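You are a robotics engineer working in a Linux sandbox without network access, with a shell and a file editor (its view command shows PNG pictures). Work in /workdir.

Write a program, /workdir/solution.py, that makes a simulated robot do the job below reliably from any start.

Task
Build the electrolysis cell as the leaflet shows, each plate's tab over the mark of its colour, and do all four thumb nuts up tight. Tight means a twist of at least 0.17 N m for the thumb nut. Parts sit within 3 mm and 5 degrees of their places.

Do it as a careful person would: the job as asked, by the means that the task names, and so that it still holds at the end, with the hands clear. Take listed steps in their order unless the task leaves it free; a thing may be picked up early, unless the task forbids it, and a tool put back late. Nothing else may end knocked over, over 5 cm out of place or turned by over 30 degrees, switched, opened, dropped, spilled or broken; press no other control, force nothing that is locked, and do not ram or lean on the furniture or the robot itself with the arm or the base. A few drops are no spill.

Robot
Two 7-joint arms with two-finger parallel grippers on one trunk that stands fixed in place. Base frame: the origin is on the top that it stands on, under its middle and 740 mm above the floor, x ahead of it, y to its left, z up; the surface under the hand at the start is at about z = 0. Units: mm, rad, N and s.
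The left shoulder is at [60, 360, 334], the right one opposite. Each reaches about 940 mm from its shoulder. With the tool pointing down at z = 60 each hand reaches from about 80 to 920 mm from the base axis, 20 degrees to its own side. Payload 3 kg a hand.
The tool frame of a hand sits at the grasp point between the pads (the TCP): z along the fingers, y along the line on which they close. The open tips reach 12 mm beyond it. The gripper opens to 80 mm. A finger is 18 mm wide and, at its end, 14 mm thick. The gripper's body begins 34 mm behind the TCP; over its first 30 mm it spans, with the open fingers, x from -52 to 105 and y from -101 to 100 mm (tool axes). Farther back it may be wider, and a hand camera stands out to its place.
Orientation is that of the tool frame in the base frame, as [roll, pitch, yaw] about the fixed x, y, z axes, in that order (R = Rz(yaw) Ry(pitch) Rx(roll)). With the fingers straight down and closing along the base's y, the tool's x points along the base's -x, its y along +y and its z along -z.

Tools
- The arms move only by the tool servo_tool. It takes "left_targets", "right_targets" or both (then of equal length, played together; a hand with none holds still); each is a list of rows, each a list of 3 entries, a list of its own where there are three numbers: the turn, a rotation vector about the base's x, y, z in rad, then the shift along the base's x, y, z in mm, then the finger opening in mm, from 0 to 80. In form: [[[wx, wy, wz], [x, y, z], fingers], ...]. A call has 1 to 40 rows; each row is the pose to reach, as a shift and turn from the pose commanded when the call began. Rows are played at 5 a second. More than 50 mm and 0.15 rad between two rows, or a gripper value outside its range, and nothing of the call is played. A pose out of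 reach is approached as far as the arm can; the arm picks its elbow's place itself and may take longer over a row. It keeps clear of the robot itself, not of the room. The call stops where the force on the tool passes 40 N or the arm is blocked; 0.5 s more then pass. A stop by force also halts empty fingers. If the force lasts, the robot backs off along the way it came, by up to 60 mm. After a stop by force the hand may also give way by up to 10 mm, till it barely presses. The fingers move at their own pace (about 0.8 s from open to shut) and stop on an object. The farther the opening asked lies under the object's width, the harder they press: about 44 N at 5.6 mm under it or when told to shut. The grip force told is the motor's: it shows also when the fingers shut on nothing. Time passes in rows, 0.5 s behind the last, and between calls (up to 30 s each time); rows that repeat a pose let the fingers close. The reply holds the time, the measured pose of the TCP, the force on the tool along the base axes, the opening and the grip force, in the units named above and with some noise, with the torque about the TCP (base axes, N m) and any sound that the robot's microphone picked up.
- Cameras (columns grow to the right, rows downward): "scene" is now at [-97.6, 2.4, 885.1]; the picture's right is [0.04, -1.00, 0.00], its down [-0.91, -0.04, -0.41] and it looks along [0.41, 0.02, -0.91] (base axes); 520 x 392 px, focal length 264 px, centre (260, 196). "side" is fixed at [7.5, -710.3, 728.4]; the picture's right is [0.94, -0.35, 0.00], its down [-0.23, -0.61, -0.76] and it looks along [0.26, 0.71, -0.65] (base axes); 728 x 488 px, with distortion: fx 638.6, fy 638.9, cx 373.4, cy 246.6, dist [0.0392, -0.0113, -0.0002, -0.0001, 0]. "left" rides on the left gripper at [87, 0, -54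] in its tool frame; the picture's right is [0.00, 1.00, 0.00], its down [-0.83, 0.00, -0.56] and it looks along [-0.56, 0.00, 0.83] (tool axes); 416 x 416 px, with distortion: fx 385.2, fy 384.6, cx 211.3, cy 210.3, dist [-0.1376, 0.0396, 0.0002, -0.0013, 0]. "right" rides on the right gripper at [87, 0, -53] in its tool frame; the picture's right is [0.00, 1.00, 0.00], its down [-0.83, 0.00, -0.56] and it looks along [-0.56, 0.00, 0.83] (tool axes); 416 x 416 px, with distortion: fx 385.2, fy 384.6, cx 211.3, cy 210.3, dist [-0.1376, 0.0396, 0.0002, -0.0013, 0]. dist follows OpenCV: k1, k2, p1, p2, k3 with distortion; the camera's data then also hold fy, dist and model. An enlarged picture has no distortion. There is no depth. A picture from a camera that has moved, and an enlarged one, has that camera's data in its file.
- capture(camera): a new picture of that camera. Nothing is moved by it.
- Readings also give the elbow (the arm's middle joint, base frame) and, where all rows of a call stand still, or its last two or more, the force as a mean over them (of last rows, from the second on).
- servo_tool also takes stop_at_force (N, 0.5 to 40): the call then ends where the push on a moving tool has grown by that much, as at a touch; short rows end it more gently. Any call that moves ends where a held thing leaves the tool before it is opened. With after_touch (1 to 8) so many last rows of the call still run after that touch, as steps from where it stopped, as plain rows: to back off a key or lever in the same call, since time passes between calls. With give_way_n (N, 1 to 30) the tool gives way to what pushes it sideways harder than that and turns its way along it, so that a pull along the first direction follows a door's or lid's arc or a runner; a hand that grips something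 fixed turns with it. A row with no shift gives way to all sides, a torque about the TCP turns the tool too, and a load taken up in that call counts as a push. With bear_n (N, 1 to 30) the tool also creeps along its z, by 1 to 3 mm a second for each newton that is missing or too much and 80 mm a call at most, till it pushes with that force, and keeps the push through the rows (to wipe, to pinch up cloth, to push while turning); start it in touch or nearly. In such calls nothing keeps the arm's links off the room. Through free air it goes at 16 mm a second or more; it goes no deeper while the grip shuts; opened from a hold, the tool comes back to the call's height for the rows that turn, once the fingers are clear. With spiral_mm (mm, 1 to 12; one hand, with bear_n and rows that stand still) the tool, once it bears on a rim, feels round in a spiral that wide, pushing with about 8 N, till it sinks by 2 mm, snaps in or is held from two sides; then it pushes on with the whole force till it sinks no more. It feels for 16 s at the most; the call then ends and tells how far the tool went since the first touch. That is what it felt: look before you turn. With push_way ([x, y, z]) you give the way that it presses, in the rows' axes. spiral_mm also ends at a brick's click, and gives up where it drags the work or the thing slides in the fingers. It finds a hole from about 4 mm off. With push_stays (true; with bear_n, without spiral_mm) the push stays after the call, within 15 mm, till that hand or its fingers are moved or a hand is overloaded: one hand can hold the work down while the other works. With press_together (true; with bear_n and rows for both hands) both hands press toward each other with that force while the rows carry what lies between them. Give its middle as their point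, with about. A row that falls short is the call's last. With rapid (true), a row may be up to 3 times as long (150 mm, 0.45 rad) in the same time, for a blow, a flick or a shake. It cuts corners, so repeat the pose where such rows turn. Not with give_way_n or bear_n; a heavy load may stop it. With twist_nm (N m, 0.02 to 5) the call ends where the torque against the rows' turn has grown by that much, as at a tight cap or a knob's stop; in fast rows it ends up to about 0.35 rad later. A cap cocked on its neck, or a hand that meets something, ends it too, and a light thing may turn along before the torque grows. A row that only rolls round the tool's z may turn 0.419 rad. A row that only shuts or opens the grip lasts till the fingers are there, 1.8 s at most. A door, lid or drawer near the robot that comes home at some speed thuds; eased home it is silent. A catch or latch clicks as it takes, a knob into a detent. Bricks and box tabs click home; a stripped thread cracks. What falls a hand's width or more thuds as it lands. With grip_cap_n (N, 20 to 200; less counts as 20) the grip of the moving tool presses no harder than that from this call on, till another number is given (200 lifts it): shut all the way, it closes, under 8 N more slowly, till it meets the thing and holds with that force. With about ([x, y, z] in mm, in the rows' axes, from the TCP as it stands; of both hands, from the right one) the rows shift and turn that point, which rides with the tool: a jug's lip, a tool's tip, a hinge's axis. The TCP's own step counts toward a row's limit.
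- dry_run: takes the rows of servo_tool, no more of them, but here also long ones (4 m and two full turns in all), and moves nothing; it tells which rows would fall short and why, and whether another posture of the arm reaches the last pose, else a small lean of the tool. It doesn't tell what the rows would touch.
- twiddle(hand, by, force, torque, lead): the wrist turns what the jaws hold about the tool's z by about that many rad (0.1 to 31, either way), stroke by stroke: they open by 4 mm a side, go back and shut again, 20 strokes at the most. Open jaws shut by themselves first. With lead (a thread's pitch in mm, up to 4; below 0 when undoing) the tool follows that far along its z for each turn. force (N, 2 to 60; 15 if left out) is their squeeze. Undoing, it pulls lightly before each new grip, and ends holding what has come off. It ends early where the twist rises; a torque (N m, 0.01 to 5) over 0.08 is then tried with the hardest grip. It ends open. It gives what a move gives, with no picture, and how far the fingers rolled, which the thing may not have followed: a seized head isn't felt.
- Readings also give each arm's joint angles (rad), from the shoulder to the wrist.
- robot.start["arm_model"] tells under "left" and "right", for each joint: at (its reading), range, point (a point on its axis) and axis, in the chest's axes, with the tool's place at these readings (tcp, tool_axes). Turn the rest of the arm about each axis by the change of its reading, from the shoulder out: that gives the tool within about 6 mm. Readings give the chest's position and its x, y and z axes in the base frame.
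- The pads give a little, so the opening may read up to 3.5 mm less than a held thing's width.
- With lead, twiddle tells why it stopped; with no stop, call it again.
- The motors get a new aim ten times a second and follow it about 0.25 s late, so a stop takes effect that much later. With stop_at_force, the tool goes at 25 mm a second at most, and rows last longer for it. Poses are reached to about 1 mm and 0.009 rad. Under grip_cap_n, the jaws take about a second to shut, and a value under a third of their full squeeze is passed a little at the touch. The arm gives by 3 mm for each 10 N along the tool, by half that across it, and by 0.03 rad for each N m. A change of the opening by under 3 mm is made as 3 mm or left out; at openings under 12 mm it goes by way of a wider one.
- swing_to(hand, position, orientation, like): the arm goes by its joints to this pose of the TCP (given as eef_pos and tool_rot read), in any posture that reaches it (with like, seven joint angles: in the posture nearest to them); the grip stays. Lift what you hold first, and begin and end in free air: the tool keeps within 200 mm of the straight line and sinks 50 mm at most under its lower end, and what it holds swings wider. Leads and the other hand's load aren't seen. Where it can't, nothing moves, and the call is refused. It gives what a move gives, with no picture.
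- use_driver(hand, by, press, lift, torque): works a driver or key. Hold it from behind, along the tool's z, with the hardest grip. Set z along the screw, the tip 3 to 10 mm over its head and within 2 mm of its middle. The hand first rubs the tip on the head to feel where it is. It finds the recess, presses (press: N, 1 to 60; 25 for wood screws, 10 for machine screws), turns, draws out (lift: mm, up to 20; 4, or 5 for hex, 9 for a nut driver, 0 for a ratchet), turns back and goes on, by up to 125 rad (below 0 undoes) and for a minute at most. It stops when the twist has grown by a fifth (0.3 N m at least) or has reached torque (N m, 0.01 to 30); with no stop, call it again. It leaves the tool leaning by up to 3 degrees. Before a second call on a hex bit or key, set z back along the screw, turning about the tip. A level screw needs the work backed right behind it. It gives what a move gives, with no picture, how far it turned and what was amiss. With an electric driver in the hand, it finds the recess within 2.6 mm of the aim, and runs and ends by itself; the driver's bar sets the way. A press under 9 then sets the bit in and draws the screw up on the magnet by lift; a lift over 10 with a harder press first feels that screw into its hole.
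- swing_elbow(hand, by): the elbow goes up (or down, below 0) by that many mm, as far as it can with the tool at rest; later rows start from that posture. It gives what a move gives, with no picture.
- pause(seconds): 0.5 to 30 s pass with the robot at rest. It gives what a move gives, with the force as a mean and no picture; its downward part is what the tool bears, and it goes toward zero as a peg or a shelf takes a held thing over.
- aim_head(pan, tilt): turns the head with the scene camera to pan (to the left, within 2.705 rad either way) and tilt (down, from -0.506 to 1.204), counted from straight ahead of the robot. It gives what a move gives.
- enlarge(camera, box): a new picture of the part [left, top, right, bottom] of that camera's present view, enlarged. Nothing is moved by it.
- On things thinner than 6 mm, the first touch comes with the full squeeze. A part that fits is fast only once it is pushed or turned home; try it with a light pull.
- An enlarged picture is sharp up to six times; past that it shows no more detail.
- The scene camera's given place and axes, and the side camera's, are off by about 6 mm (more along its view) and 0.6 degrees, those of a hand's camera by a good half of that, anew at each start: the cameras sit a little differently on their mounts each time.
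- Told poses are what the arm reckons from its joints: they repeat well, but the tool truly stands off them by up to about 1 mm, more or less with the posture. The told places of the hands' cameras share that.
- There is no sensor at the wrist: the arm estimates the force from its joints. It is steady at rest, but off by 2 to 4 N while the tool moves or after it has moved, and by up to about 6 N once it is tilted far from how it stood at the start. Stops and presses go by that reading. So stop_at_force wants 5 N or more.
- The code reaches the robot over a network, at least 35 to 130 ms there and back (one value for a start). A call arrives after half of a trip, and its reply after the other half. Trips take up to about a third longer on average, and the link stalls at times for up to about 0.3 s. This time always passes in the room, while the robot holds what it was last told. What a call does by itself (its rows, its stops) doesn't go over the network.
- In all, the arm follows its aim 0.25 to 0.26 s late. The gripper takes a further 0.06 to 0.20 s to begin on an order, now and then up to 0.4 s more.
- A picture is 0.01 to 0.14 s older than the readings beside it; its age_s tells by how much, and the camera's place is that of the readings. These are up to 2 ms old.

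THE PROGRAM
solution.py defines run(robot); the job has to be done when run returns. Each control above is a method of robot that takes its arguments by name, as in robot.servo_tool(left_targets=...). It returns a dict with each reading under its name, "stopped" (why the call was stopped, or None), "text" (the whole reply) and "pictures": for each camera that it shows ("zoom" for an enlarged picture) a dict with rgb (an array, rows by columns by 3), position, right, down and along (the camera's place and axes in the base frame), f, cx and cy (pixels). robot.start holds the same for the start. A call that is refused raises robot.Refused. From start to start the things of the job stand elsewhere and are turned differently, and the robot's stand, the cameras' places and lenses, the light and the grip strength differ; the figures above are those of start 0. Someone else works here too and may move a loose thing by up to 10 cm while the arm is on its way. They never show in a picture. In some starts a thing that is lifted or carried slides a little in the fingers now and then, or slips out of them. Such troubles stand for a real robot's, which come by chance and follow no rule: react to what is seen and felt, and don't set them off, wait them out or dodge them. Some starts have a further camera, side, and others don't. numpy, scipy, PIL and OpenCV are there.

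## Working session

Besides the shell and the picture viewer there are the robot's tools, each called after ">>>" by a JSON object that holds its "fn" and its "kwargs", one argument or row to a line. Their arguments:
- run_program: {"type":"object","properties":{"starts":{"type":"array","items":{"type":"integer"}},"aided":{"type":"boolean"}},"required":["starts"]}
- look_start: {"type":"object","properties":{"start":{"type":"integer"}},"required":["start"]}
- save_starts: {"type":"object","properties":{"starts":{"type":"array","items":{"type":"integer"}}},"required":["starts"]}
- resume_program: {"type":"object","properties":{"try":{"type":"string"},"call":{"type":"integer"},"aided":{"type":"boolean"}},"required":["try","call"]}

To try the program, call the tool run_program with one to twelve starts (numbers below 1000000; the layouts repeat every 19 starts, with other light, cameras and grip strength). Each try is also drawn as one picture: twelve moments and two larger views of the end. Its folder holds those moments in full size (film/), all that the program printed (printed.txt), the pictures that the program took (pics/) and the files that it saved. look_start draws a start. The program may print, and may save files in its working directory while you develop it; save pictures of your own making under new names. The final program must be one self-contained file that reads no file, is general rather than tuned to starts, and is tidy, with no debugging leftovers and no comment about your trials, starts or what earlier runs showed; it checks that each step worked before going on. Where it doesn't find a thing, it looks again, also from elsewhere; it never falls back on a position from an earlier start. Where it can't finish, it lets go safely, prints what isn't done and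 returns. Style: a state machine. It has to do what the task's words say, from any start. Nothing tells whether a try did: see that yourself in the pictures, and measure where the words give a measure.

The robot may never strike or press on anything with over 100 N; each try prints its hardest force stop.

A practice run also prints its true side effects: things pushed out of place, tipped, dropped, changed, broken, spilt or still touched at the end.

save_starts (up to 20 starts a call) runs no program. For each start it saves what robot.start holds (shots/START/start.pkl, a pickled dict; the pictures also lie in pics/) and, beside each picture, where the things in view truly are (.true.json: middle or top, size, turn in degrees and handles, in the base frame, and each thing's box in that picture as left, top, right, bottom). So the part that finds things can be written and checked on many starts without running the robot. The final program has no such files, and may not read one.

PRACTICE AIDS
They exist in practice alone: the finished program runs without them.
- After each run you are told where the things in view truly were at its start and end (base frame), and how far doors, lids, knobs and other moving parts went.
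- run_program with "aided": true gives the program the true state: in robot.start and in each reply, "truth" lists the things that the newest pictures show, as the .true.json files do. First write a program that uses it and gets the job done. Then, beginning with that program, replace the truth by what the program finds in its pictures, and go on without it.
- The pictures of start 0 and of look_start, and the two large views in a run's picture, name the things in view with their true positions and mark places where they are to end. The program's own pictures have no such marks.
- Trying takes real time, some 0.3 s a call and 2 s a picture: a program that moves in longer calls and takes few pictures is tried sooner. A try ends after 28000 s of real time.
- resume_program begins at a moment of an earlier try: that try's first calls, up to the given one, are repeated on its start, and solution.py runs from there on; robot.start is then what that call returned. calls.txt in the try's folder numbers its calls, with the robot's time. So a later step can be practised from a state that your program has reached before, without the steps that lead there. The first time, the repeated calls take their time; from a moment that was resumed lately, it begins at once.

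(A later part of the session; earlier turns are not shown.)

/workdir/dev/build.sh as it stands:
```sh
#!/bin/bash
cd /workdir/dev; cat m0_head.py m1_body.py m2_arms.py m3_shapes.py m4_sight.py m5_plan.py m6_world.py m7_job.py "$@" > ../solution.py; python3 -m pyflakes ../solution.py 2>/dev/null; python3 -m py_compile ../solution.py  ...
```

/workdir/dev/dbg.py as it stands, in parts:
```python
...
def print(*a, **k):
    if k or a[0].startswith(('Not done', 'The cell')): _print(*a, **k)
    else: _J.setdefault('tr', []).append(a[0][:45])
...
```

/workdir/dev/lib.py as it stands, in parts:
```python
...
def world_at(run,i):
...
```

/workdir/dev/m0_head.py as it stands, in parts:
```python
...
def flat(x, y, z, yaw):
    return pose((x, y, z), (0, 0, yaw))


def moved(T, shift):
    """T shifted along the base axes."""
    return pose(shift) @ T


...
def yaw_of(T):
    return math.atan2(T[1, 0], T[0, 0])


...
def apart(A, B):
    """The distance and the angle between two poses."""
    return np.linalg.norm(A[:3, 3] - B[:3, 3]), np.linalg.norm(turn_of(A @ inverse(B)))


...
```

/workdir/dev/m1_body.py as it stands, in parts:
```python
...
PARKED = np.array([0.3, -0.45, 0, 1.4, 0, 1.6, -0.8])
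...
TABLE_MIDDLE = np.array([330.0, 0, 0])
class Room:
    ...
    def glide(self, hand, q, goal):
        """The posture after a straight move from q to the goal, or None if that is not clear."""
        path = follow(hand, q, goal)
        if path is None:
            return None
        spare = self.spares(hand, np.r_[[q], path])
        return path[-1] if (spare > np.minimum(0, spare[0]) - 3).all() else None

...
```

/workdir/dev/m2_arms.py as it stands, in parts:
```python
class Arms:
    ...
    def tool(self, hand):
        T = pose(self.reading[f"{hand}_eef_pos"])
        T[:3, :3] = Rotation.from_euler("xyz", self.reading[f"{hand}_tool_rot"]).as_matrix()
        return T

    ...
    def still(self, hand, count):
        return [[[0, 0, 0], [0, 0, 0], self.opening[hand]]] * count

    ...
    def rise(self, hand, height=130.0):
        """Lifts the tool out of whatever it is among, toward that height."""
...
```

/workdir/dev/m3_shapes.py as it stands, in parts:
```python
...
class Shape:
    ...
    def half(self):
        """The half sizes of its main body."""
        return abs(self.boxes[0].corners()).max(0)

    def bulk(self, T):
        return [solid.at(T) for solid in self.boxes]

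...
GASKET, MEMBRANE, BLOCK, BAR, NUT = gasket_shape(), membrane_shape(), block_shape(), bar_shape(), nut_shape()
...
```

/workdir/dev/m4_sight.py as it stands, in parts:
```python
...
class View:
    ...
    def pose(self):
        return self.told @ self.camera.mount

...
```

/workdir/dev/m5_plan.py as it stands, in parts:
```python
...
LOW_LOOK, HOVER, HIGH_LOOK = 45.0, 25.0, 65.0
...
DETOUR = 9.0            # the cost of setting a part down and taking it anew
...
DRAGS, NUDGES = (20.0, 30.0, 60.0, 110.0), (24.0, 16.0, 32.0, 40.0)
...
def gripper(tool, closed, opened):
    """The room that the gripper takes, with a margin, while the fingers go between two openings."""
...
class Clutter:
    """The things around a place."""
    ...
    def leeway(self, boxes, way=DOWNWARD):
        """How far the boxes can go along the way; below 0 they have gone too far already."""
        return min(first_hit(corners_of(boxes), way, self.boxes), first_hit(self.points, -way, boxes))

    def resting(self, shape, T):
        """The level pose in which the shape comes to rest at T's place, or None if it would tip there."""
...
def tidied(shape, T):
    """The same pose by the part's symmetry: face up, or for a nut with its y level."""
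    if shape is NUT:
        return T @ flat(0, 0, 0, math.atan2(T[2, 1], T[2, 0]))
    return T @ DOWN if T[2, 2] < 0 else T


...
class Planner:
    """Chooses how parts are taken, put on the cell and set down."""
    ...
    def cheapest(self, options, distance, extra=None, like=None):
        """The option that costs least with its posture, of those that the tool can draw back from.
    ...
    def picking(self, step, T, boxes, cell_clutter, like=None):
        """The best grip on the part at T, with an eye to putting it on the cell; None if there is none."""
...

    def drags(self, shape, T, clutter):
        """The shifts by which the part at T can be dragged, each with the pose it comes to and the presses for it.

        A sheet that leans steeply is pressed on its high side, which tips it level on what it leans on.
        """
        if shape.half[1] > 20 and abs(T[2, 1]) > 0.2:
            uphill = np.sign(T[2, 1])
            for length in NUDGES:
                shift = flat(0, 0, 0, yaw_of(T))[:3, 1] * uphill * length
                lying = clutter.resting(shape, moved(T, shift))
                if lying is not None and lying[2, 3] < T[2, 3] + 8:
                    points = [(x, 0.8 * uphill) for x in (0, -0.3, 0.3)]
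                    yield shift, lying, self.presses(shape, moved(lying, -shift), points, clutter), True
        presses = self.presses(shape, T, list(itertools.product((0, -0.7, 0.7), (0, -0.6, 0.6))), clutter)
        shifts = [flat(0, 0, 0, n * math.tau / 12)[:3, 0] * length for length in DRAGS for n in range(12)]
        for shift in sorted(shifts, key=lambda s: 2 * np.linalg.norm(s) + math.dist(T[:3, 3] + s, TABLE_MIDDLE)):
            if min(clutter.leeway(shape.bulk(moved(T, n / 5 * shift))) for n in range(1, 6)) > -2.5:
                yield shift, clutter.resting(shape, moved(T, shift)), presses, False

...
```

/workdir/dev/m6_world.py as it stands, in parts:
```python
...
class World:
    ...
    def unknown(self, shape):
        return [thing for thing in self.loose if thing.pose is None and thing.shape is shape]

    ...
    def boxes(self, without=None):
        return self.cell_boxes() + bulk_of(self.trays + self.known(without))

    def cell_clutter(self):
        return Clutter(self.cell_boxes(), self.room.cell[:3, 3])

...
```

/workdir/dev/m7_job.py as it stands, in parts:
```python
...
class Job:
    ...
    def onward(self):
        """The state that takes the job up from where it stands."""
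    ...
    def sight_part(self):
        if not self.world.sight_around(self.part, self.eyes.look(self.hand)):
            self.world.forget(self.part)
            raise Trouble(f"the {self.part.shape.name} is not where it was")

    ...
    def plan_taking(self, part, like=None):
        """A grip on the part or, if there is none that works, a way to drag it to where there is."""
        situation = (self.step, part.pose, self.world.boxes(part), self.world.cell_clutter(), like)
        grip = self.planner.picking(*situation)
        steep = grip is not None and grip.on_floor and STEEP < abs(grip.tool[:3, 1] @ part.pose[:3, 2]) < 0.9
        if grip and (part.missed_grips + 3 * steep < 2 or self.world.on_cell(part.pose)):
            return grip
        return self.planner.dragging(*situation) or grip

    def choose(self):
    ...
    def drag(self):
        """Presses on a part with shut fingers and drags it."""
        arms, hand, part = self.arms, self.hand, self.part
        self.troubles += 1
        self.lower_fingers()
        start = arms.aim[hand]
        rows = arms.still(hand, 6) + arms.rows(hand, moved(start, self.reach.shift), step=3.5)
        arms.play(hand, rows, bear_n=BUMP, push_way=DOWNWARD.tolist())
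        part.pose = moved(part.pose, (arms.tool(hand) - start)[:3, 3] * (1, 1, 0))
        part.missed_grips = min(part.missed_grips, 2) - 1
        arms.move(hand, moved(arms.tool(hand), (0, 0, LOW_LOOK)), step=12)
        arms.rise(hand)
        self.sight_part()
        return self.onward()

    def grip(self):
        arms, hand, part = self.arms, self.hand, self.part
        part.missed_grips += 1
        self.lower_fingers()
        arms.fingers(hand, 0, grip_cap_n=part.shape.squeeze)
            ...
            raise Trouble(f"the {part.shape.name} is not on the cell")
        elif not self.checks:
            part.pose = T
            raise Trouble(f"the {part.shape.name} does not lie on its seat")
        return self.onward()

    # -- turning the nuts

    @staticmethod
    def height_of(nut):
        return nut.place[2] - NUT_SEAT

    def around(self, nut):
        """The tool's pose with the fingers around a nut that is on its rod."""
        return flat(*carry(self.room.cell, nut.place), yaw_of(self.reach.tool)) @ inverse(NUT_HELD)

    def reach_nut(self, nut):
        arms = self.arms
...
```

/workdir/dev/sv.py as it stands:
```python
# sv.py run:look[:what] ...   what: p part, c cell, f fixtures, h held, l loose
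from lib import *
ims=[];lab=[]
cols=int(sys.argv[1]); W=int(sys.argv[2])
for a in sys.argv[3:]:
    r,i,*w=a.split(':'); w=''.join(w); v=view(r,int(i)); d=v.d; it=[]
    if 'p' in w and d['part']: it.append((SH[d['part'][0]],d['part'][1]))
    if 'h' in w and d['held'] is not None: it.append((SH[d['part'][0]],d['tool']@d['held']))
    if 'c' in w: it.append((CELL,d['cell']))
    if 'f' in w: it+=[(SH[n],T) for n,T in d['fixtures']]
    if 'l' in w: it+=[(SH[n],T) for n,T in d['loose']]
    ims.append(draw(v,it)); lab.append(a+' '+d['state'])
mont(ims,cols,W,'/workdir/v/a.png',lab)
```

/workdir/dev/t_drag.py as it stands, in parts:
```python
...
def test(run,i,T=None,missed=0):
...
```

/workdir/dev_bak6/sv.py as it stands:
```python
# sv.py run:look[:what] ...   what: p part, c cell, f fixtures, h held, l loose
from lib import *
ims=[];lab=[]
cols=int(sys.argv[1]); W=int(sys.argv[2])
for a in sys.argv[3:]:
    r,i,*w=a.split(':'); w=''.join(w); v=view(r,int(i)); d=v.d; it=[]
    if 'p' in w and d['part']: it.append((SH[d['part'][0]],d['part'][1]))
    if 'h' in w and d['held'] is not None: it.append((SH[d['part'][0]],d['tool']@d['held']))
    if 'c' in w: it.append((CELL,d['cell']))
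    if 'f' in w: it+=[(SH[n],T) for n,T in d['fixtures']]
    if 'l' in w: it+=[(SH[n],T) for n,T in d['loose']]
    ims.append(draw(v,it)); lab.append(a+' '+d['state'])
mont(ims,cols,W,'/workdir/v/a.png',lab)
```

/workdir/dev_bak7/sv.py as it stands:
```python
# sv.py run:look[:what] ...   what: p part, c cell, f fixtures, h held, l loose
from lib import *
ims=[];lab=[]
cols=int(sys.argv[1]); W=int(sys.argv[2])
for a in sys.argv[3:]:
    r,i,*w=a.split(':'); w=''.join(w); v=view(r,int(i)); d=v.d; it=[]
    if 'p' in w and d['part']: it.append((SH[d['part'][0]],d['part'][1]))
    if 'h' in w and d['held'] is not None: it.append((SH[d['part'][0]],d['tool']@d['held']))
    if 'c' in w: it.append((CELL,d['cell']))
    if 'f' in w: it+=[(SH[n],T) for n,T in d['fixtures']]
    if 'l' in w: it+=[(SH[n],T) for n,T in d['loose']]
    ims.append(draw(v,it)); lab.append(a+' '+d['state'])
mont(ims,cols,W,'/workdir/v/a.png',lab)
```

```bash
cd /workdir; cp -r dev dev_bak8; cd dev; python3 - <<'E'
s=open('m5_plan.py').read()
old=s[s.index("    def drags(self, shape, T, clutter):"):s.index("    @staticmethod\n    def release_pose")]
new='''    def tried(self, shift):
        """How many drags in about this direction have failed."""
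        return sum(other.shift is not None and shift @ other.shift > 0.8 * math.hypot(*shift) * math.hypot(*other.shift)
                   for other in self.failed)

    def drags(self, shape, T, clutter, overlap):
        """The shifts by which the part at T can be dragged, each with the pose it comes to and the presses for it.

        On its way it may overlap other things by that much more than it seems to do where it lies.
        A sheet that leans steeply is pressed on its high side, which tips it level on what it leans on.
        """
        if shape.half[1] > 20 and abs(T[2, 1]) > 0.2:
            uphill = np.sign(T[2, 1])
            for length in NUDGES:
                shift = flat(0, 0, 0, yaw_of(T))[:3, 1] * uphill * length
                lying = clutter.resting(shape, moved(T, shift))
                if lying is not None and lying[2, 3] < T[2, 3] + 8 and self.tried(shift) < 2:
                    points = [(x, 0.8 * uphill) for x in (0, -0.3, 0.3)]
                    yield shift, lying, self.presses(shape, moved(lying, -shift), points, clutter), True
        presses = self.presses(shape, T, list(itertools.product((0, -0.7, 0.7), (0, -0.6, 0.6))), clutter)
        now, ways = min(-2, clutter.leeway(shape.bulk(T))), []
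        for length, n in itertools.product(DRAGS, range(12)):
            shift = flat(0, 0, 0, n * math.tau / 12)[:3, 0] * length
            depth = max(0, now - min(clutter.leeway(shape.bulk(moved(T, k / 5 * shift))) for k in range(1, 6)))
            if depth < overlap:
                ways.append((2 * length + math.dist(T[:3, 3] + shift, TABLE_MIDDLE) + 20 * depth + 100 * self.tried(shift), shift))
        for _, shift in sorted(ways, key=lambda way: way[0]):
            yield shift, clutter.resting(shape, moved(T, shift)), presses, False

    def dragging(self, step, T, boxes, cell_clutter, like=None, anywhere=False):
        """How to press on a part with shut fingers and drag it to where it can be gripped, or just anywhere; or None."""
        clutter = Clutter(boxes, T[:3, 3], 260)

        def blocked(option, q):
            end = moved(option.tool, option.shift)
            free = clutter.leeway(gripper(end, 2, 2)) > -2 and self.room.glide(option.hand, q, end) is not None
            return 0 if free else math.inf

        plans = []
        for shift, lying, presses, levels in self.drags(step.shape, T, clutter, 12 if anywhere else 0.5):
            grip = self.picking(step, lying, boxes, cell_clutter) if presses and lying is not None else None
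            option = (grip or anywhere) and self.cheapest([replace(press, shift=shift) for press in presses],
                                                          LOW_LOOK, blocked, like)
            if option and levels:
                return option
            plans += [((grip.cost if grip else 2 * DETOUR) + 3 * self.tried(shift), option)] if option else []
            if len(plans) > 4:
                break
        return min(plans, key=lambda plan: plan[0])[1] if plans else None

'''
s=s.replace(old,new); open('m5_plan.py','w').write(s)
s=open('m7_job.py').read()
s=s.replace("        return self.planner.dragging(*situation) or grip\n","        return self.planner.dragging(*situation) or grip or self.planner.dragging(*situation, anywhere=True)\n")
old='''        start = arms.aim[hand]
        rows = arms.still(hand, 6)'''
new='''        start, before = arms.aim[hand], part.pose
        rows = arms.still(hand, 6)'''
assert old in s; s=s.replace(old,new)
old='''        arms.rise(hand)
        self.sight_part()
        return self.onward()

    def grip(self):'''
new='''        arms.rise(hand)
        self.sight_part()
        distance, angle = apart(before, part.pose)
        if distance < np.linalg.norm(self.reach.shift) / 3 and (angle < 0.15 or part.shape is NUT):
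            self.planner.failed.append(self.reach)
        return self.onward()

    def grip(self):'''
assert old in s; s=s.replace(old,new)
open('m7_job.py','w').write(s)
E
cat > t95.py <<'E'
from t_drag import *
T=tidied(GASKET,flat(470.7,218.9,13.1,math.radians(84))@pose(turn=(math.radians(18),0,0)))
room,W=test('044_start95',38,T)
d,room,W,part,step=world_at('044_start95',38)
part=W.unknown(GASKET)[0]; part.pose=T
P=Planner(room,lambda h:PARKED)
for k in range(6):
    t=time.time(); r=P.dragging(step,T,W.boxes(part),W.cell_clutter(),anywhere=True)
    print(r.hand,r.tool[:3,3],r.shift,'%.1fs'%(time.time()-t)); P.failed.append(r)
E
python3 t95.py; python3 t_drag.py; sed -n 280,345p ../runs/044_start113/log.txt | cut -c1-200
```

```text
044_start95 38 gasket [470.7 218.9  13.1] t18 grip None 1.0s | drag ('left', array([487.41, 217.14,  25.15]), 0, 180, array([55.  , 95.26,  0.  ]), np.float64(10.1)) 2.7s
left [487.41 217.14  25.15] [20.  0.  0.] 1.5s
right [470.7  218.9   30.61] [ 10.   -17.32   0.  ] 1.4s
left [487.41 217.14  26.45] [-10.   -17.32   0.  ] 2.5s
right [470.7  218.9   31.91] [10.   17.32  0.  ] 1.5s
right [470.7  218.9   32.49] [-10.    17.32   0.  ] 1.4s
left [490.77 249.17  24.61] [-20.   0.   0.] 1.6s
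035_start85 113 thumb nut [157.5  70.   24. ] t90 grip None 0.3s | drag ('left', array([159.04,  67.34,  50.57]), 49, 120, array([ 15.  , -25.98,   0.  ]), np.float64(15.2)) 21.1s
035_start85 113 thumb nut [162.72  82.52  19.5 ] t0 grip None 3.0s | drag ('left', array([162.98,  76.75,  42.57]), 49, 90, array([  -0., -110.,    0.]), np.float64(16.2)) 20.5s
035_start85 113 thumb nut [158.5   74.08  19.5 ] t0 grip None 3.3s | drag ('left', array([160.3 ,  68.72,  42.57]), 49, 120, array([ 30.  , -51.96,   0.  ]), np.float64(14.9)) 22.6s
035_start85 113 thumb nut [154.48 169.13  24.  ] t90 grip None 0.3s | drag None 5.5s
035_start85 113 thumb nut [154.  174.1  24. ] t90 grip None 0.3s | drag None 5.2s
035_start85 113 thumb nut [118.21  75.27  19.5 ] t0 grip None 2.9s | drag None 5.4s
035_start85 113 thumb nut [ 97.02 118.45  19.5 ] t0 grip None 3.1s | drag None 4.9s
035_start85 113 thumb nut [165.66  51.66   7.5 ] t0 grip ('left', np.float64(12.4), False) 3.3s | drag ('right', array([173.58,  54.75,  29.54]), 17, -90, array([ 10.  , -17.32,   0.  ]), np.float64(12.4)) 22.5s
035_start85 113 thumb nut [ 69.15 115.8    7.5 ] t0 grip ('right', np.float64(6.7), np.False_) 3.6s | drag None 5.9s
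035_start68 39 cathode plate [304.04 198.46  13.53] t17 grip ('right', np.float64(12.3), np.True_) 1.7s | drag ('right', array([281.66, 199.48,  32.76]), 0, -60, array([-31.97,   1.46,  -0.  ]), np.float64(10.3)) 1.3s
035_start68 42 cathode plate [311.91 200.18  12.89] t15 grip ('right', np.float64(11.9), np.True_) 1.5s | drag ('right', array([289.51, 200.18,  32.7 ]), 0, -60, array([-40.  ,  -0.01,  -0.  ]), np.float64(10.3)) 1.4s
035_start68 45 cathode plate [311.31 200.45  12.82] t14 grip ('right', np.float64(4.1), np.True_) 1.8s | drag ('right', array([288.91, 200.36,  32.86]), 0, -60, array([-40.  ,  -0.15,  -0.  ]), np.float64(10.3)) 1.6s
035_start80 29 cathode plate [286.66 313.93  19.05] t27 grip None 1.7s | drag ('right', array([264.27, 314.84,  33.42]), 0, 0, array([-23.98,   0.98,  -0.  ]), np.float64(10.4)) 1.7s
035_start80 32 cathode plate [297.42 315.57  15.81] t21 grip ('right', np.float64(13.3), np.True_) 1.7s | drag ('right', array([275.02, 315.62,  33.34]), 0, -60, array([-24.  ,   0.06,  -0.  ]), np.float64(10.2)) 1.7s
035_start80 36 cathode plate [299.66 315.73  15.68] t20 grip ('right', np.float64(12.7), np.True_) 1.7s | drag ('right', array([277.26, 315.8 ,  33.48]), 0, -60, array([-24.  ,   0.07,  -0.  ]), np.float64(10.2)) 1.7s
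TROUBLE choose there is no way to take the cathode plate as it seems to lie
RECOVER cathode plate 3
CHOOSE cathode plate 3
SEARCH cathode plate 3
  #180 271.4 swing l  [165.5 -13.4 203.3] y-105 t11 w 64.3 g 0.0 F [-1.3, 0.4, 0.9] Mz -0.01  
  #181 276.0 swing l  [432.4 245.  821.9] y112 t34 w 64.3 g 0.0 F [0.1, 2.3, -0.3] Mz -0.04  
  #182 278.6 swing r  [323.9 273.6 217.2] y-60 t17 w 64.3 g 0.0 F [3.0, -1.0, 0.8] Mz 0.24  
  #183 279.7 swing r  [233.9 273.9 156.9] y-60 t17 w 64.3 g 0.1 F [2.0, -2.5, 2.2] Mz 0.21  
  look 29 r
    search cathode plate (203.6 325.4 12.2 y-95 t4) 0.71  err[-4.2  4.4 -7.8] tt0
    search cathode plate (214.9 321.0 18.4 y-101 t15) 0.35  err[ 7.  -0.  -1.6] tt0
    search cathode plate (191.3 205.0 24.2 y77 t21) 0.32  err[ -16.6 -116.     4.2] tt0
CHOOSE cathode plate 3
TROUBLE choose there is no way to take the cathode plate as it seems to lie
RECOVER cathode plate 3
CHOOSE cathode plate 3
SEARCH cathode plate 3
  #186 290.6 swing r  [261.4 361.2 157. ] y30 t17 w 64.3 g 0.0 F [-0.6, -0.3, -0.1] Mz 0.22  
  look 30 r
    search cathode plate (203.8 318.8 16.5 y-93 t2) 0.76  err[-4.  -2.1 -3.5] tt0
    search cathode plate (193.9 203.1 7.8 y83 t11) 0.38  err[ -14.  -117.9  -12.2] tt0
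    search cathode plate (207.7 194.8 17.1 y108 t11) 0.32  err[  -0.1 -126.2   -2.9] tt0
CHOOSE cathode plate 3
   plan right (221.6 287.5 33.1 y-30 t180) c11.5 w0.0 o0  [ 15. -26.   0.] part (206.4 320.5 19.6 y-93 t0) held None cpu11
APPROACH cathode plate 3
  #189 306.3 swing r  [322.7 256.3 203.1] y-30 t0 w 64.3 g 0.1 F [1.0, -0.2, 2.2] Mz 0.11  
  #190 307.5 swing r  [232.6 256.7 142.4] y-30 t0 w 64.3 g 0.1 F [2.4, 0.4, 1.4] Mz 0.11  
  look 31 r
    locate cathode plate (203.2 323.3 13.7 y-94 t1) 0.72  err[-4.7  2.3 -6.3] tt0
    best_fit sheet tray (308.5 369.8 -0.4 y0 t0) 0.55 
CHOOSE cathode plate 3
TROUBLE choose there is no way to take the cathode plate as it seems to lie
RECOVER cathode plate 3
CHOOSE cathode plate 3
SEARCH cathode plate 3
  #193 324.1 swing r  [290.4 273.2 228.9] y-150 t17 w 64.3 g 0.0 F [-2.6, -1.5, 0.3] Mz 0.17  
  #194 325.3 swing r  [227.  337.  169.1] y-150 t17 w 64.3 g 0.1 F [0.0, -1.0, 1.3] Mz 0.16  
  look 32 r
    search cathode plate (206.9 320.5 18.8 y-94 t2) 0.87  err[-0.9 -0.5 -1.2] tt0
    search cathode plate (198.3 205.1 25.9 y84 t10) 0.47  err[  -9.6 -115.9    5.9] tt0
CHOOSE cathode plate 3
   plan right (221.6 287.3 33.0 y-30 t180) c11.5 w0.0 o0  [ 15. -26.   0.] part (206.8 320.5 19.5 y-94 t0) held None cpu12
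APPROACH cathode plate 3
  #197 340.7 swing r  [290.9 272.1 229.1] y-150 t17 w 64.3 g 0.1 F [-0.8, 0.0, -1.0] Mz 0.08  
  #198 344.0 swing r  [233.2 256.  143.2] y-30 t0 w 64.3 g 0.0 F [1.1, -0.7, 1.9] Mz 0.14  
  look 33 r
    locate cathode plate (203.2 322.9 13.7 y-94 t1) 0.71  err[-4.7  2.  -6.3] tt0
    best_fit sheet tray (308.5 370.1 -0.5 y-0 t0) 0.59 
CHOOSE cathode plate 3
TROUBLE choose there is no way to take the cathode plate as it seems to lie
RECOVER cathode plate 3
CHOOSE cathode plate 3
SEARCH cathode plate 3
  #201 358.5 servo r  [236.6 264.4 156.5] y-60 t17 w 64.3 g 0.1 F [1.7, -0.8, 0.9] Mz -0.02  
  look 34 r
    search cathode plate (203.1 326.4 11.6 y-95 t4) 0.72  err[-4.8  5.4 -8.4] tt0
    search cathode plate (199.2 205.9 17.4 y87 t2) 0.41  err[  -8.6 -115.1   -2.6] tt0
    search cathode plate (255.9 255.4 28.2 y175 t11) 0.34  err[ 48.  -65.5   8.2] tt0
CHOOSE cathode plate 3
TROUBLE choose there is no way to take the cathode plate as it seems to lie
RECOVER cathode plate 3
CHOOSE cathode plate 3
SEARCH cathode plate 3
  #204 369.9 swing r  [259.9 362.2 157. ] y30 t17 w 64.3 g 0.1 F [-0.5, 1.0, -0.5] Mz 0.18  
  look 35 r
    search cathode plate (203.8 318.3 16.9 y-93 t2) 0.75  err[-4.  -2.6 -3.1] tt0
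```

```bash
cd /workdir/dev; python3 sv.py 3 520 044_start113:29:pf 044_start113:30:pf 044_start113:31:pf 044_start113:32:pf 044_start113:33:pf 044_start113:35:pf; cat m2_arms.py; sed -n 345,420p ../runs/044_start113/log.txt | cut -c1-200
```

```text
class Arms:
    """The robot's controls, in terms of poses."""

    def __init__(self, robot, room):
        self.robot, self.room, self.reading = robot, room, robot.start
        self.opening = {hand: 80.0 for hand in HANDS}
        self.aim = {hand: self.tool(hand) for hand in HANDS}

    def call(self, control, **arguments):
        try:
            reply = getattr(self.robot, control)(**arguments)
        except self.robot.Refused as refusal:
            raise Refusal(f"{control} was refused: {refusal}") from refusal
        if "left_eef_pos" in reply:
            self.reading = reply
        return reply

    def tool(self, hand):
        T = pose(self.reading[f"{hand}_eef_pos"])
        T[:3, :3] = Rotation.from_euler("xyz", self.reading[f"{hand}_tool_rot"]).as_matrix()
        return T

    def joints(self, hand):
        return np.array(self.reading[f"{hand}_joint angles"], float)

    def width(self, hand):
        return self.reading[f"{hand}_gripper_width"]

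    def squeezing(self, hand):
        """Whether the fingers are shut on something."""
        return self.width(hand) > self.opening[hand] + 4

    def drive(self, hand, control, goal, arguments):
        """Calls a control that moves the hand, and keeps track of the pose that the arm is told to hold."""
        reply = self.call(control, **arguments)
        tool, stopped = self.tool(hand), reply["stopped"]
        arrived = goal is not None and stopped is None and apart(tool, goal)[0] < 2.5
        self.aim[hand] = between(goal, tool, 0.3) if arrived else tool
        if "left the tool" in (stopped or ""):
            raise Trouble("the part slipped out of the fingers")
        return stopped

    def play(self, hand, rows, goal=None, **options):
        """Plays rows that lead to the goal; tells why they were stopped, or None."""
        return self.drive(hand, "servo_tool", goal, {f"{hand}_targets": rows, **options})

    def rows(self, hand, goal, step=45.0):
        """The rows of a straight move from the present pose."""
        tool = self.aim[hand]
        shift, turn = goal[:3, 3] - tool[:3, 3], turn_of(goal @ inverse(tool))
        count = min(38, max(1, math.ceil(np.linalg.norm(shift) / step), math.ceil(np.linalg.norm(turn) / 0.14)))
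        return [[(turn * n / count).tolist(), (shift * n / count).tolist(), self.opening[hand]]
                for n in range(1, count + 1)]

    def still(self, hand, count):
        return [[[0, 0, 0], [0, 0, 0], self.opening[hand]]] * count

    def slide(self, hand, goal, step=45.0, **options):
        """Moves straight toward the goal; tells what stopped the move, or None."""
        return self.play(hand, self.rows(hand, goal, step), goal, **options)

    def move(self, hand, goal, step=45.0, **options):
        """Moves straight to the goal through what should be free air."""
        stopped = self.slide(hand, goal, step, **options)
        if stopped:
            raise Trouble(f"the {hand} hand did not get where it should: {stopped}")
        if apart(self.tool(hand), goal)[0] > 6:
            raise HeldBack(f"the {hand} hand fell short")

    def settle(self, hand, goal, tolerance):
        """Corrects the tool's pose until it is that near the goal, as far as the arm allows."""
        for _ in range(4):
            distance, angle = apart(self.tool(hand), goal)
            if distance < tolerance and angle < tolerance / 50:
                break
            self.move(hand, goal)

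    def roll(self, hand, angle, sink=0.0, step=0.4, **options):
        """Turns the upright tool clockwise, as seen from above, and lowers it meanwhile."""
        count = math.ceil(abs(angle) / step)
        rows = [[[0, 0, -angle * n / count], [0, 0, -sink * n / count], self.opening[hand]] for n in range(1, count + 1)]
        stopped = self.play(hand, rows, moved(self.aim[hand] @ flat(0, 0, 0, angle), (0, 0, -sink)), **options)
        if stopped:
            raise Trouble(f"the {hand} wrist was stopped in its turn: {stopped}")

    def fingers(self, hand, opening, **options):
        self.opening[hand] = float(np.clip(opening, 0, 80))
        self.play(hand, self.still(hand, 1), self.aim[hand], **options)

    def swing(self, hand, q):
        """Swings the arm to a posture; tells whether the robot found a way there."""
        T = tool_poses(hand, q)[0]
        try:
            stopped = self.drive(hand, "swing_to", None, dict(
                hand=hand, position=T[:3, 3].tolist(), orientation=euler_of(T), like=q.tolist()))
        except Refusal:
            return False
        if stopped:
            raise Trouble(f"the {hand} arm was stopped on its way: {stopped}")
        return True

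    def swing_straight(self, hand, q):
        """The same in pieces, short enough that the robot keeps to the straight way of the joints and accepts it."""
        for _ in range(12):
            way = q - self.joints(hand)
            shares = np.array([1, 0.7, 0.5, 0.35, 0.2, 0.1]) / (1 + abs(way[:6]).max() // LONGEST_SWING)
            taken = next((share for share in shares if self.swing(hand, q - (1 - share) * way)), None)
            if taken in (1, None):
                return taken == 1
        return False

    def travel(self, hand, q):
        """Brings the arm to a posture through free air."""
        goal, barred = tool_poses(hand, q)[0], []
        distance, angle = apart(self.tool(hand), goal)
        path = follow(hand, self.joints(hand), goal) if distance < 200 and angle < 0.8 else None
        if path is not None and abs(path[-1] - q).max() < 0.25:
            if self.room.way_clear(hand, np.r_[[self.joints(hand)], path], self.joints(OTHER[hand])):
                return self.move(hand, goal)
        while len(barred) < 5:
            for stop in self.room.route(hand, self.joints(hand), q, self.joints(OTHER[hand]), barred):
                if not self.swing_straight(hand, stop):
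                    barred.append((self.joints(hand), stop))
                    break
            else:
                return
        raise Trouble(f"the {hand} arm finds no way")

    def rise(self, hand, height=130.0):
        """Lifts the tool out of whatever it is among, toward that height."""
        missing = height - self.tool(hand)[2, 3]
        if missing > 40:
            self.slide(hand, moved(self.tool(hand), (0, 0, 35)), step=12)
            missing -= 35
        q = self.room.above(hand, self.joints(hand), missing) if missing > 10 else None
        if q is not None:
            self.slide(hand, tool_poses(hand, q)[0], step=30)

    def park(self, hands=HANDS):
        for hand in hands:
            if apart(self.tool(hand), tool_poses(hand, PARKED)[0])[0] > 15:
                self.rise(hand)
                self.travel(hand, PARKED)

    def engage(self, hand, q):
        """Brings one arm to a posture, with the other one out of its way."""
        self.park([OTHER[hand]])
        self.travel(hand, q)

    def retreat(self, reach, distance):
        """Draws the tool back the way it came, and on upward."""
        hand, high = reach.hand, tool_poses(reach.hand, reach.high)[0]
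        self.move(hand, moved(self.aim[hand], -distance * reach.way), step=12)
        if apart(self.tool(hand), high)[1] < 0.3:
            self.slide(hand, high, step=30)
        else:
            self.rise(hand, high[2, 3])
    search cathode plate (203.8 318.3 16.9 y-93 t2) 0.75  err[-4.  -2.6 -3.1] tt0
    search cathode plate (173.5 173.7 2.5 y92 t18) 0.39  err[ -34.4 -147.3  -17.5] tt0
    search cathode plate (202.8 187.9 12.2 y110 t14) 0.33  err[  -5.1 -133.1   -7.8] tt0
CHOOSE cathode plate 3
   plan right (217.6 318.9 35.4 y-0 t163) c11.8 w0.0 o0  [ 15. -26.   0.] part (205.9 319.7 19.3 y-93 t0) held None cpu11
APPROACH cathode plate 3
  #207 384.7 servo r  [231.  318.  143.6] y-0 t17 w 64.3 g 0.0 F [1.8, -0.9, 0.3] Mz -0.09  
  look 36 r
    locate cathode plate (206.7 320.3 19.2 y-94 t1) 0.79  err[-1.1 -0.7 -0.8] tt0
    best_fit sheet tray (308.5 369.9 -0.5 y0 t0) 0.61 
  #210 401.1 servo r  [230.9 318.2 143.3] y-0 t17 w 0.0 g 27.4 F [1.4, -0.9, 0.1] Mz -0.05  
  #211 404.3 servo r {'stop_at_force': 12.0} [232.1 319.1  78.5] y-0 t17 w 0.0 g 27.1 F [0.0, 2.6, 1.6] Mz 0.22  
  look 37 r
    locate cathode plate (206.8 320.4 19.4 y-94 t0) 0.76  err[-1.1 -0.6 -0.6] tt0
    best_fit sheet tray (308.5 369.9 -0.6 y-0 t0) 0.60 
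   plan right (218.2 319.2 35.3 y-0 t163) c10.1 w0.0 o0  [ 15. -26.   0.] part (206.5 320.4 19.2 y-94 t0) held None cpu22
DRAG cathode plate 3
  #214 416.9 servo r  [228.9 319.3  68.8] y-0 t17 w 0.0 g 27.4 F [0.3, 1.8, 1.3] Mz 0.14  
  #215 418.3 servo r {'stop_at_force': 8.0} [223.5 319.6  50.3] y-0 t17 w 0.0 g 26.8 F [0.2, 0.6, 1.8] Mz 0.48  
  #216 419.1 servo r  [223.4 319.4  50.3] y-0 t17 w 0.0 g 27.5 F [0.2, 0.8, 1.8] Mz 0.47  
  #217 420.4 servo r {'stop_at_force': 5.0} [219.7 318.7  40.2] y-0 t17 w 0.0 g 27.6 F [1.4, -0.7, 1.9] Mz 0.02  
  #218 422.9 servo r {'stop_at_force': 5.0} [217.6 319.7  35.4] y-0 t17 w 0.0 g 27.4 F [0.4, -1.5, 2.3] Mz 0.16 stopped in row 9 (right hand): the force on the tool changed by as muc 
  #219 426.5 servo r {'bear_n': 8.0, 'push_way': [0.0, 0.0, -1.0]} [234.5 294.5  33.6] y-0 t17 w 0.0 g 26.7 F [0.8, 2.3, 4.8] Mz -0.06  
  #220 427.9 servo r  [233.8 293.   77.1] y0 t17 w 0.0 g 27.3 F [1.6, 0.3, -0.6] Mz 0.13  
  #221 429.2 servo r  [232.9 292.2 109.9] y0 t17 w 0.0 g 27.3 F [0.0, -0.1, -1.1] Mz 0.11  
  #222 430.0 servo r  [232.5 291.4 128.1] y0 t17 w 0.0 g 27.2 F [1.4, 0.6, 0.4] Mz 0.06  
  look 38 r
    locate cathode plate (221.0 298.3 18.7 y-95 t3) 0.68  err[-2.3  0.3 -1.3] tt0
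    best_fit sheet tray (308.6 370.0 -0.7 y-0 t0) 0.62 
CHOOSE cathode plate 3
   plan right (218.5 268.4 24.8 y85 t153) c14.7 w56.0 o66   part (221.2 298.3 19.0 y-95 t0) held None cpu1
APPROACH cathode plate 3
  #225 435.2 swing r  [218.4 268.7 134.6] y85 t27 w 0.0 g 26.7 F [2.8, 0.3, 2.9] Mz 0.14  
  look 39 r
    locate cathode plate (222.3 298.2 18.7 y-95 t1) 0.83  err[-1.   0.2 -1.3] tt0
    best_fit sheet tray (308.6 370.2 -0.8 y0 t0) 0.61 
  #228 439.5 servo r  [218.5 268.7 134.4] y85 t27 w 66.4 g 0.1 F [2.8, 0.4, 2.9] Mz 0.17  
  #229 442.7 servo r {'stop_at_force': 12.0} [219.2 267.4  69.9] y85 t27 w 66.4 g 0.0 F [4.0, -0.4, 4.2] Mz 0.3  
  look 40 r
    locate cathode plate (221.8 298.4 18.9 y-96 t1) 0.82  err[-1.4  0.4 -1.1] tt0
    best_fit sheet tray (308.6 370.0 -0.8 y0 t0) 0.60 
   plan right (218.9 268.5 24.8 y84 t153) c12.9 w56.0 o66   part (221.8 298.4 19.0 y-96 t0) held None cpu3
GRIP cathode plate 3
  #232 446.3 servo r  [219.1 268.4  60.4] y84 t26 w 66.4 g 0.0 F [3.5, -1.8, 2.1] Mz -0.1  
  #233 447.6 servo r {'stop_at_force': 8.0} [219.2 268.1  40.8] y84 t27 w 66.4 g 0.0 F [4.0, -0.4, 1.9] Mz 0.11  
  #234 449.1 servo r {'stop_at_force': 5.0} [219.3 268.9  25. ] y84 t27 w 66.4 g 0.0 F [3.5, -0.1, 3.8] Mz 0.2  
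  #235 450.7 servo r {'grip_cap_n': 20} [218.8 269.   25.1] y85 t27 w 55.9 g 17.7 F [2.9, 0.3, 3.8] Mz 0.13  
  #236 451.9 servo r  [219.2 268.3  39.8] y85 t27 w 55.9 g 17.5 F [3.7, 0.8, 1.3] Mz -0.07  
  #237 453.1 servo r  [219.  268.3  69.8] y85 t27 w 55.9 g 17.3 F [1.7, -1.3, 0.0] Mz -0.09  
  #238 454.5 servo r  [218.1 268.6 134.4] y84 t27 w 55.9 g 18.0 F [3.1, 0.1, -0.1] Mz -0.2  
CARRY cathode plate 3
  look 41 r
    best_fit cathode plate (221.6 298.4 127.4 y-96 t1) 0.61  err[-0.7  0.4 -1.6] tt0
   plan right (218.9 268.5 24.8 y84 t153) c12.9 w56.0 o66   part (221.8 298.4 19.0 y-96 t0) held (23.5 0.0 19.7 y-179 t152) cpu0
SET_DOWN cathode plate 3
  #241 460.6 swing r  [301.6 175.1 132.2] y0 t17 w 55.9 g 17.5 F [1.6, 0.3, 0.3] Mz -0.06  
  #242 463.9 servo r {'stop_at_force': 12.0} [301.5 175.2  67. ] y0 t17 w 55.9 g 17.2 F [2.1, 0.2, 0.5] Mz 0.09  
  #243 465.8 servo r {'stop_at_force': 8.0} [301.6 175.4  33.7] y-0 t17 w 55.9 g 17.4 F [1.8, -0.3, 0.5] Mz 0.27  
  #244 467.4 servo r {'stop_at_force': 5.0} [301.8 175.2  19.9] y-0 t17 w 55.9 g 16.8 F [0.5, -1.0, 2.1] Mz 0.16  
  #245 469.0 servo r  [301.6 175.2  19.1] y0 t17 w 63.8 g 0.0 F [0.7, -1.9, 2.5] Mz 0.27  
  #246 470.4 servo r  [301.5 174.8  63.8] y0 t17 w 63.8 g 0.1 F [2.4, -1.2, 1.8] Mz -0.01  
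  #247 471.6 servo r  [302.5 174.6 132.5] y0 t17 w 63.8 g 0.0 F [1.4, -1.5, 2.5] Mz -0.1  
  look 42 r
    locate cathode plate (329.6 174.7 -0.0 y180 t2) 0.81  err[-0.4 -0.3 -2. ] tt0
    locate thumb nut (279.4 68.4 7.5 y-0 t0) 0.78  err[-0.6 -0.6 -0.5] tt0
    best_fit sheet tray (308.5 370.0 -0.8 y0 t0) 0.62 
CHOOSE cathode plate 3
   plan right (329.9 174.7 12.7 y-0 t180) c2.4 w56.0 o66 floor  part (329.9 174.7 1.5 y180 t0) held None cpu1
APPROACH cathode plate 3
  #250 476.4 servo r  [328.5 174.7 122.5] y-0 t0 w 63.8 g 0.0 F [0.1, -0.2, 0.8] Mz 0.04  
  look 43 r
    locate cathode plate (328.3 174.7 -0.2 y180 t0) 0.77  err[-1.7 -0.3 -2.2] tt0
    best_fit sheet tray (308.5 370.0 -0.7 y0 t0) 0.63 
  #253 480.4 servo r  [329.2 174.4 123. ] y-0 t0 w 66.8 g 0.0 F [0.5, 0.0, 0.8] Mz 0.1  
  #254 483.6 servo r {'stop_at_force': 12.0} [330.  174.4  57.1] y-0 t0 w 66.8 g 0.1 F [0.9, 0.1, 0.5] Mz 0.08  
  look 44 r
```

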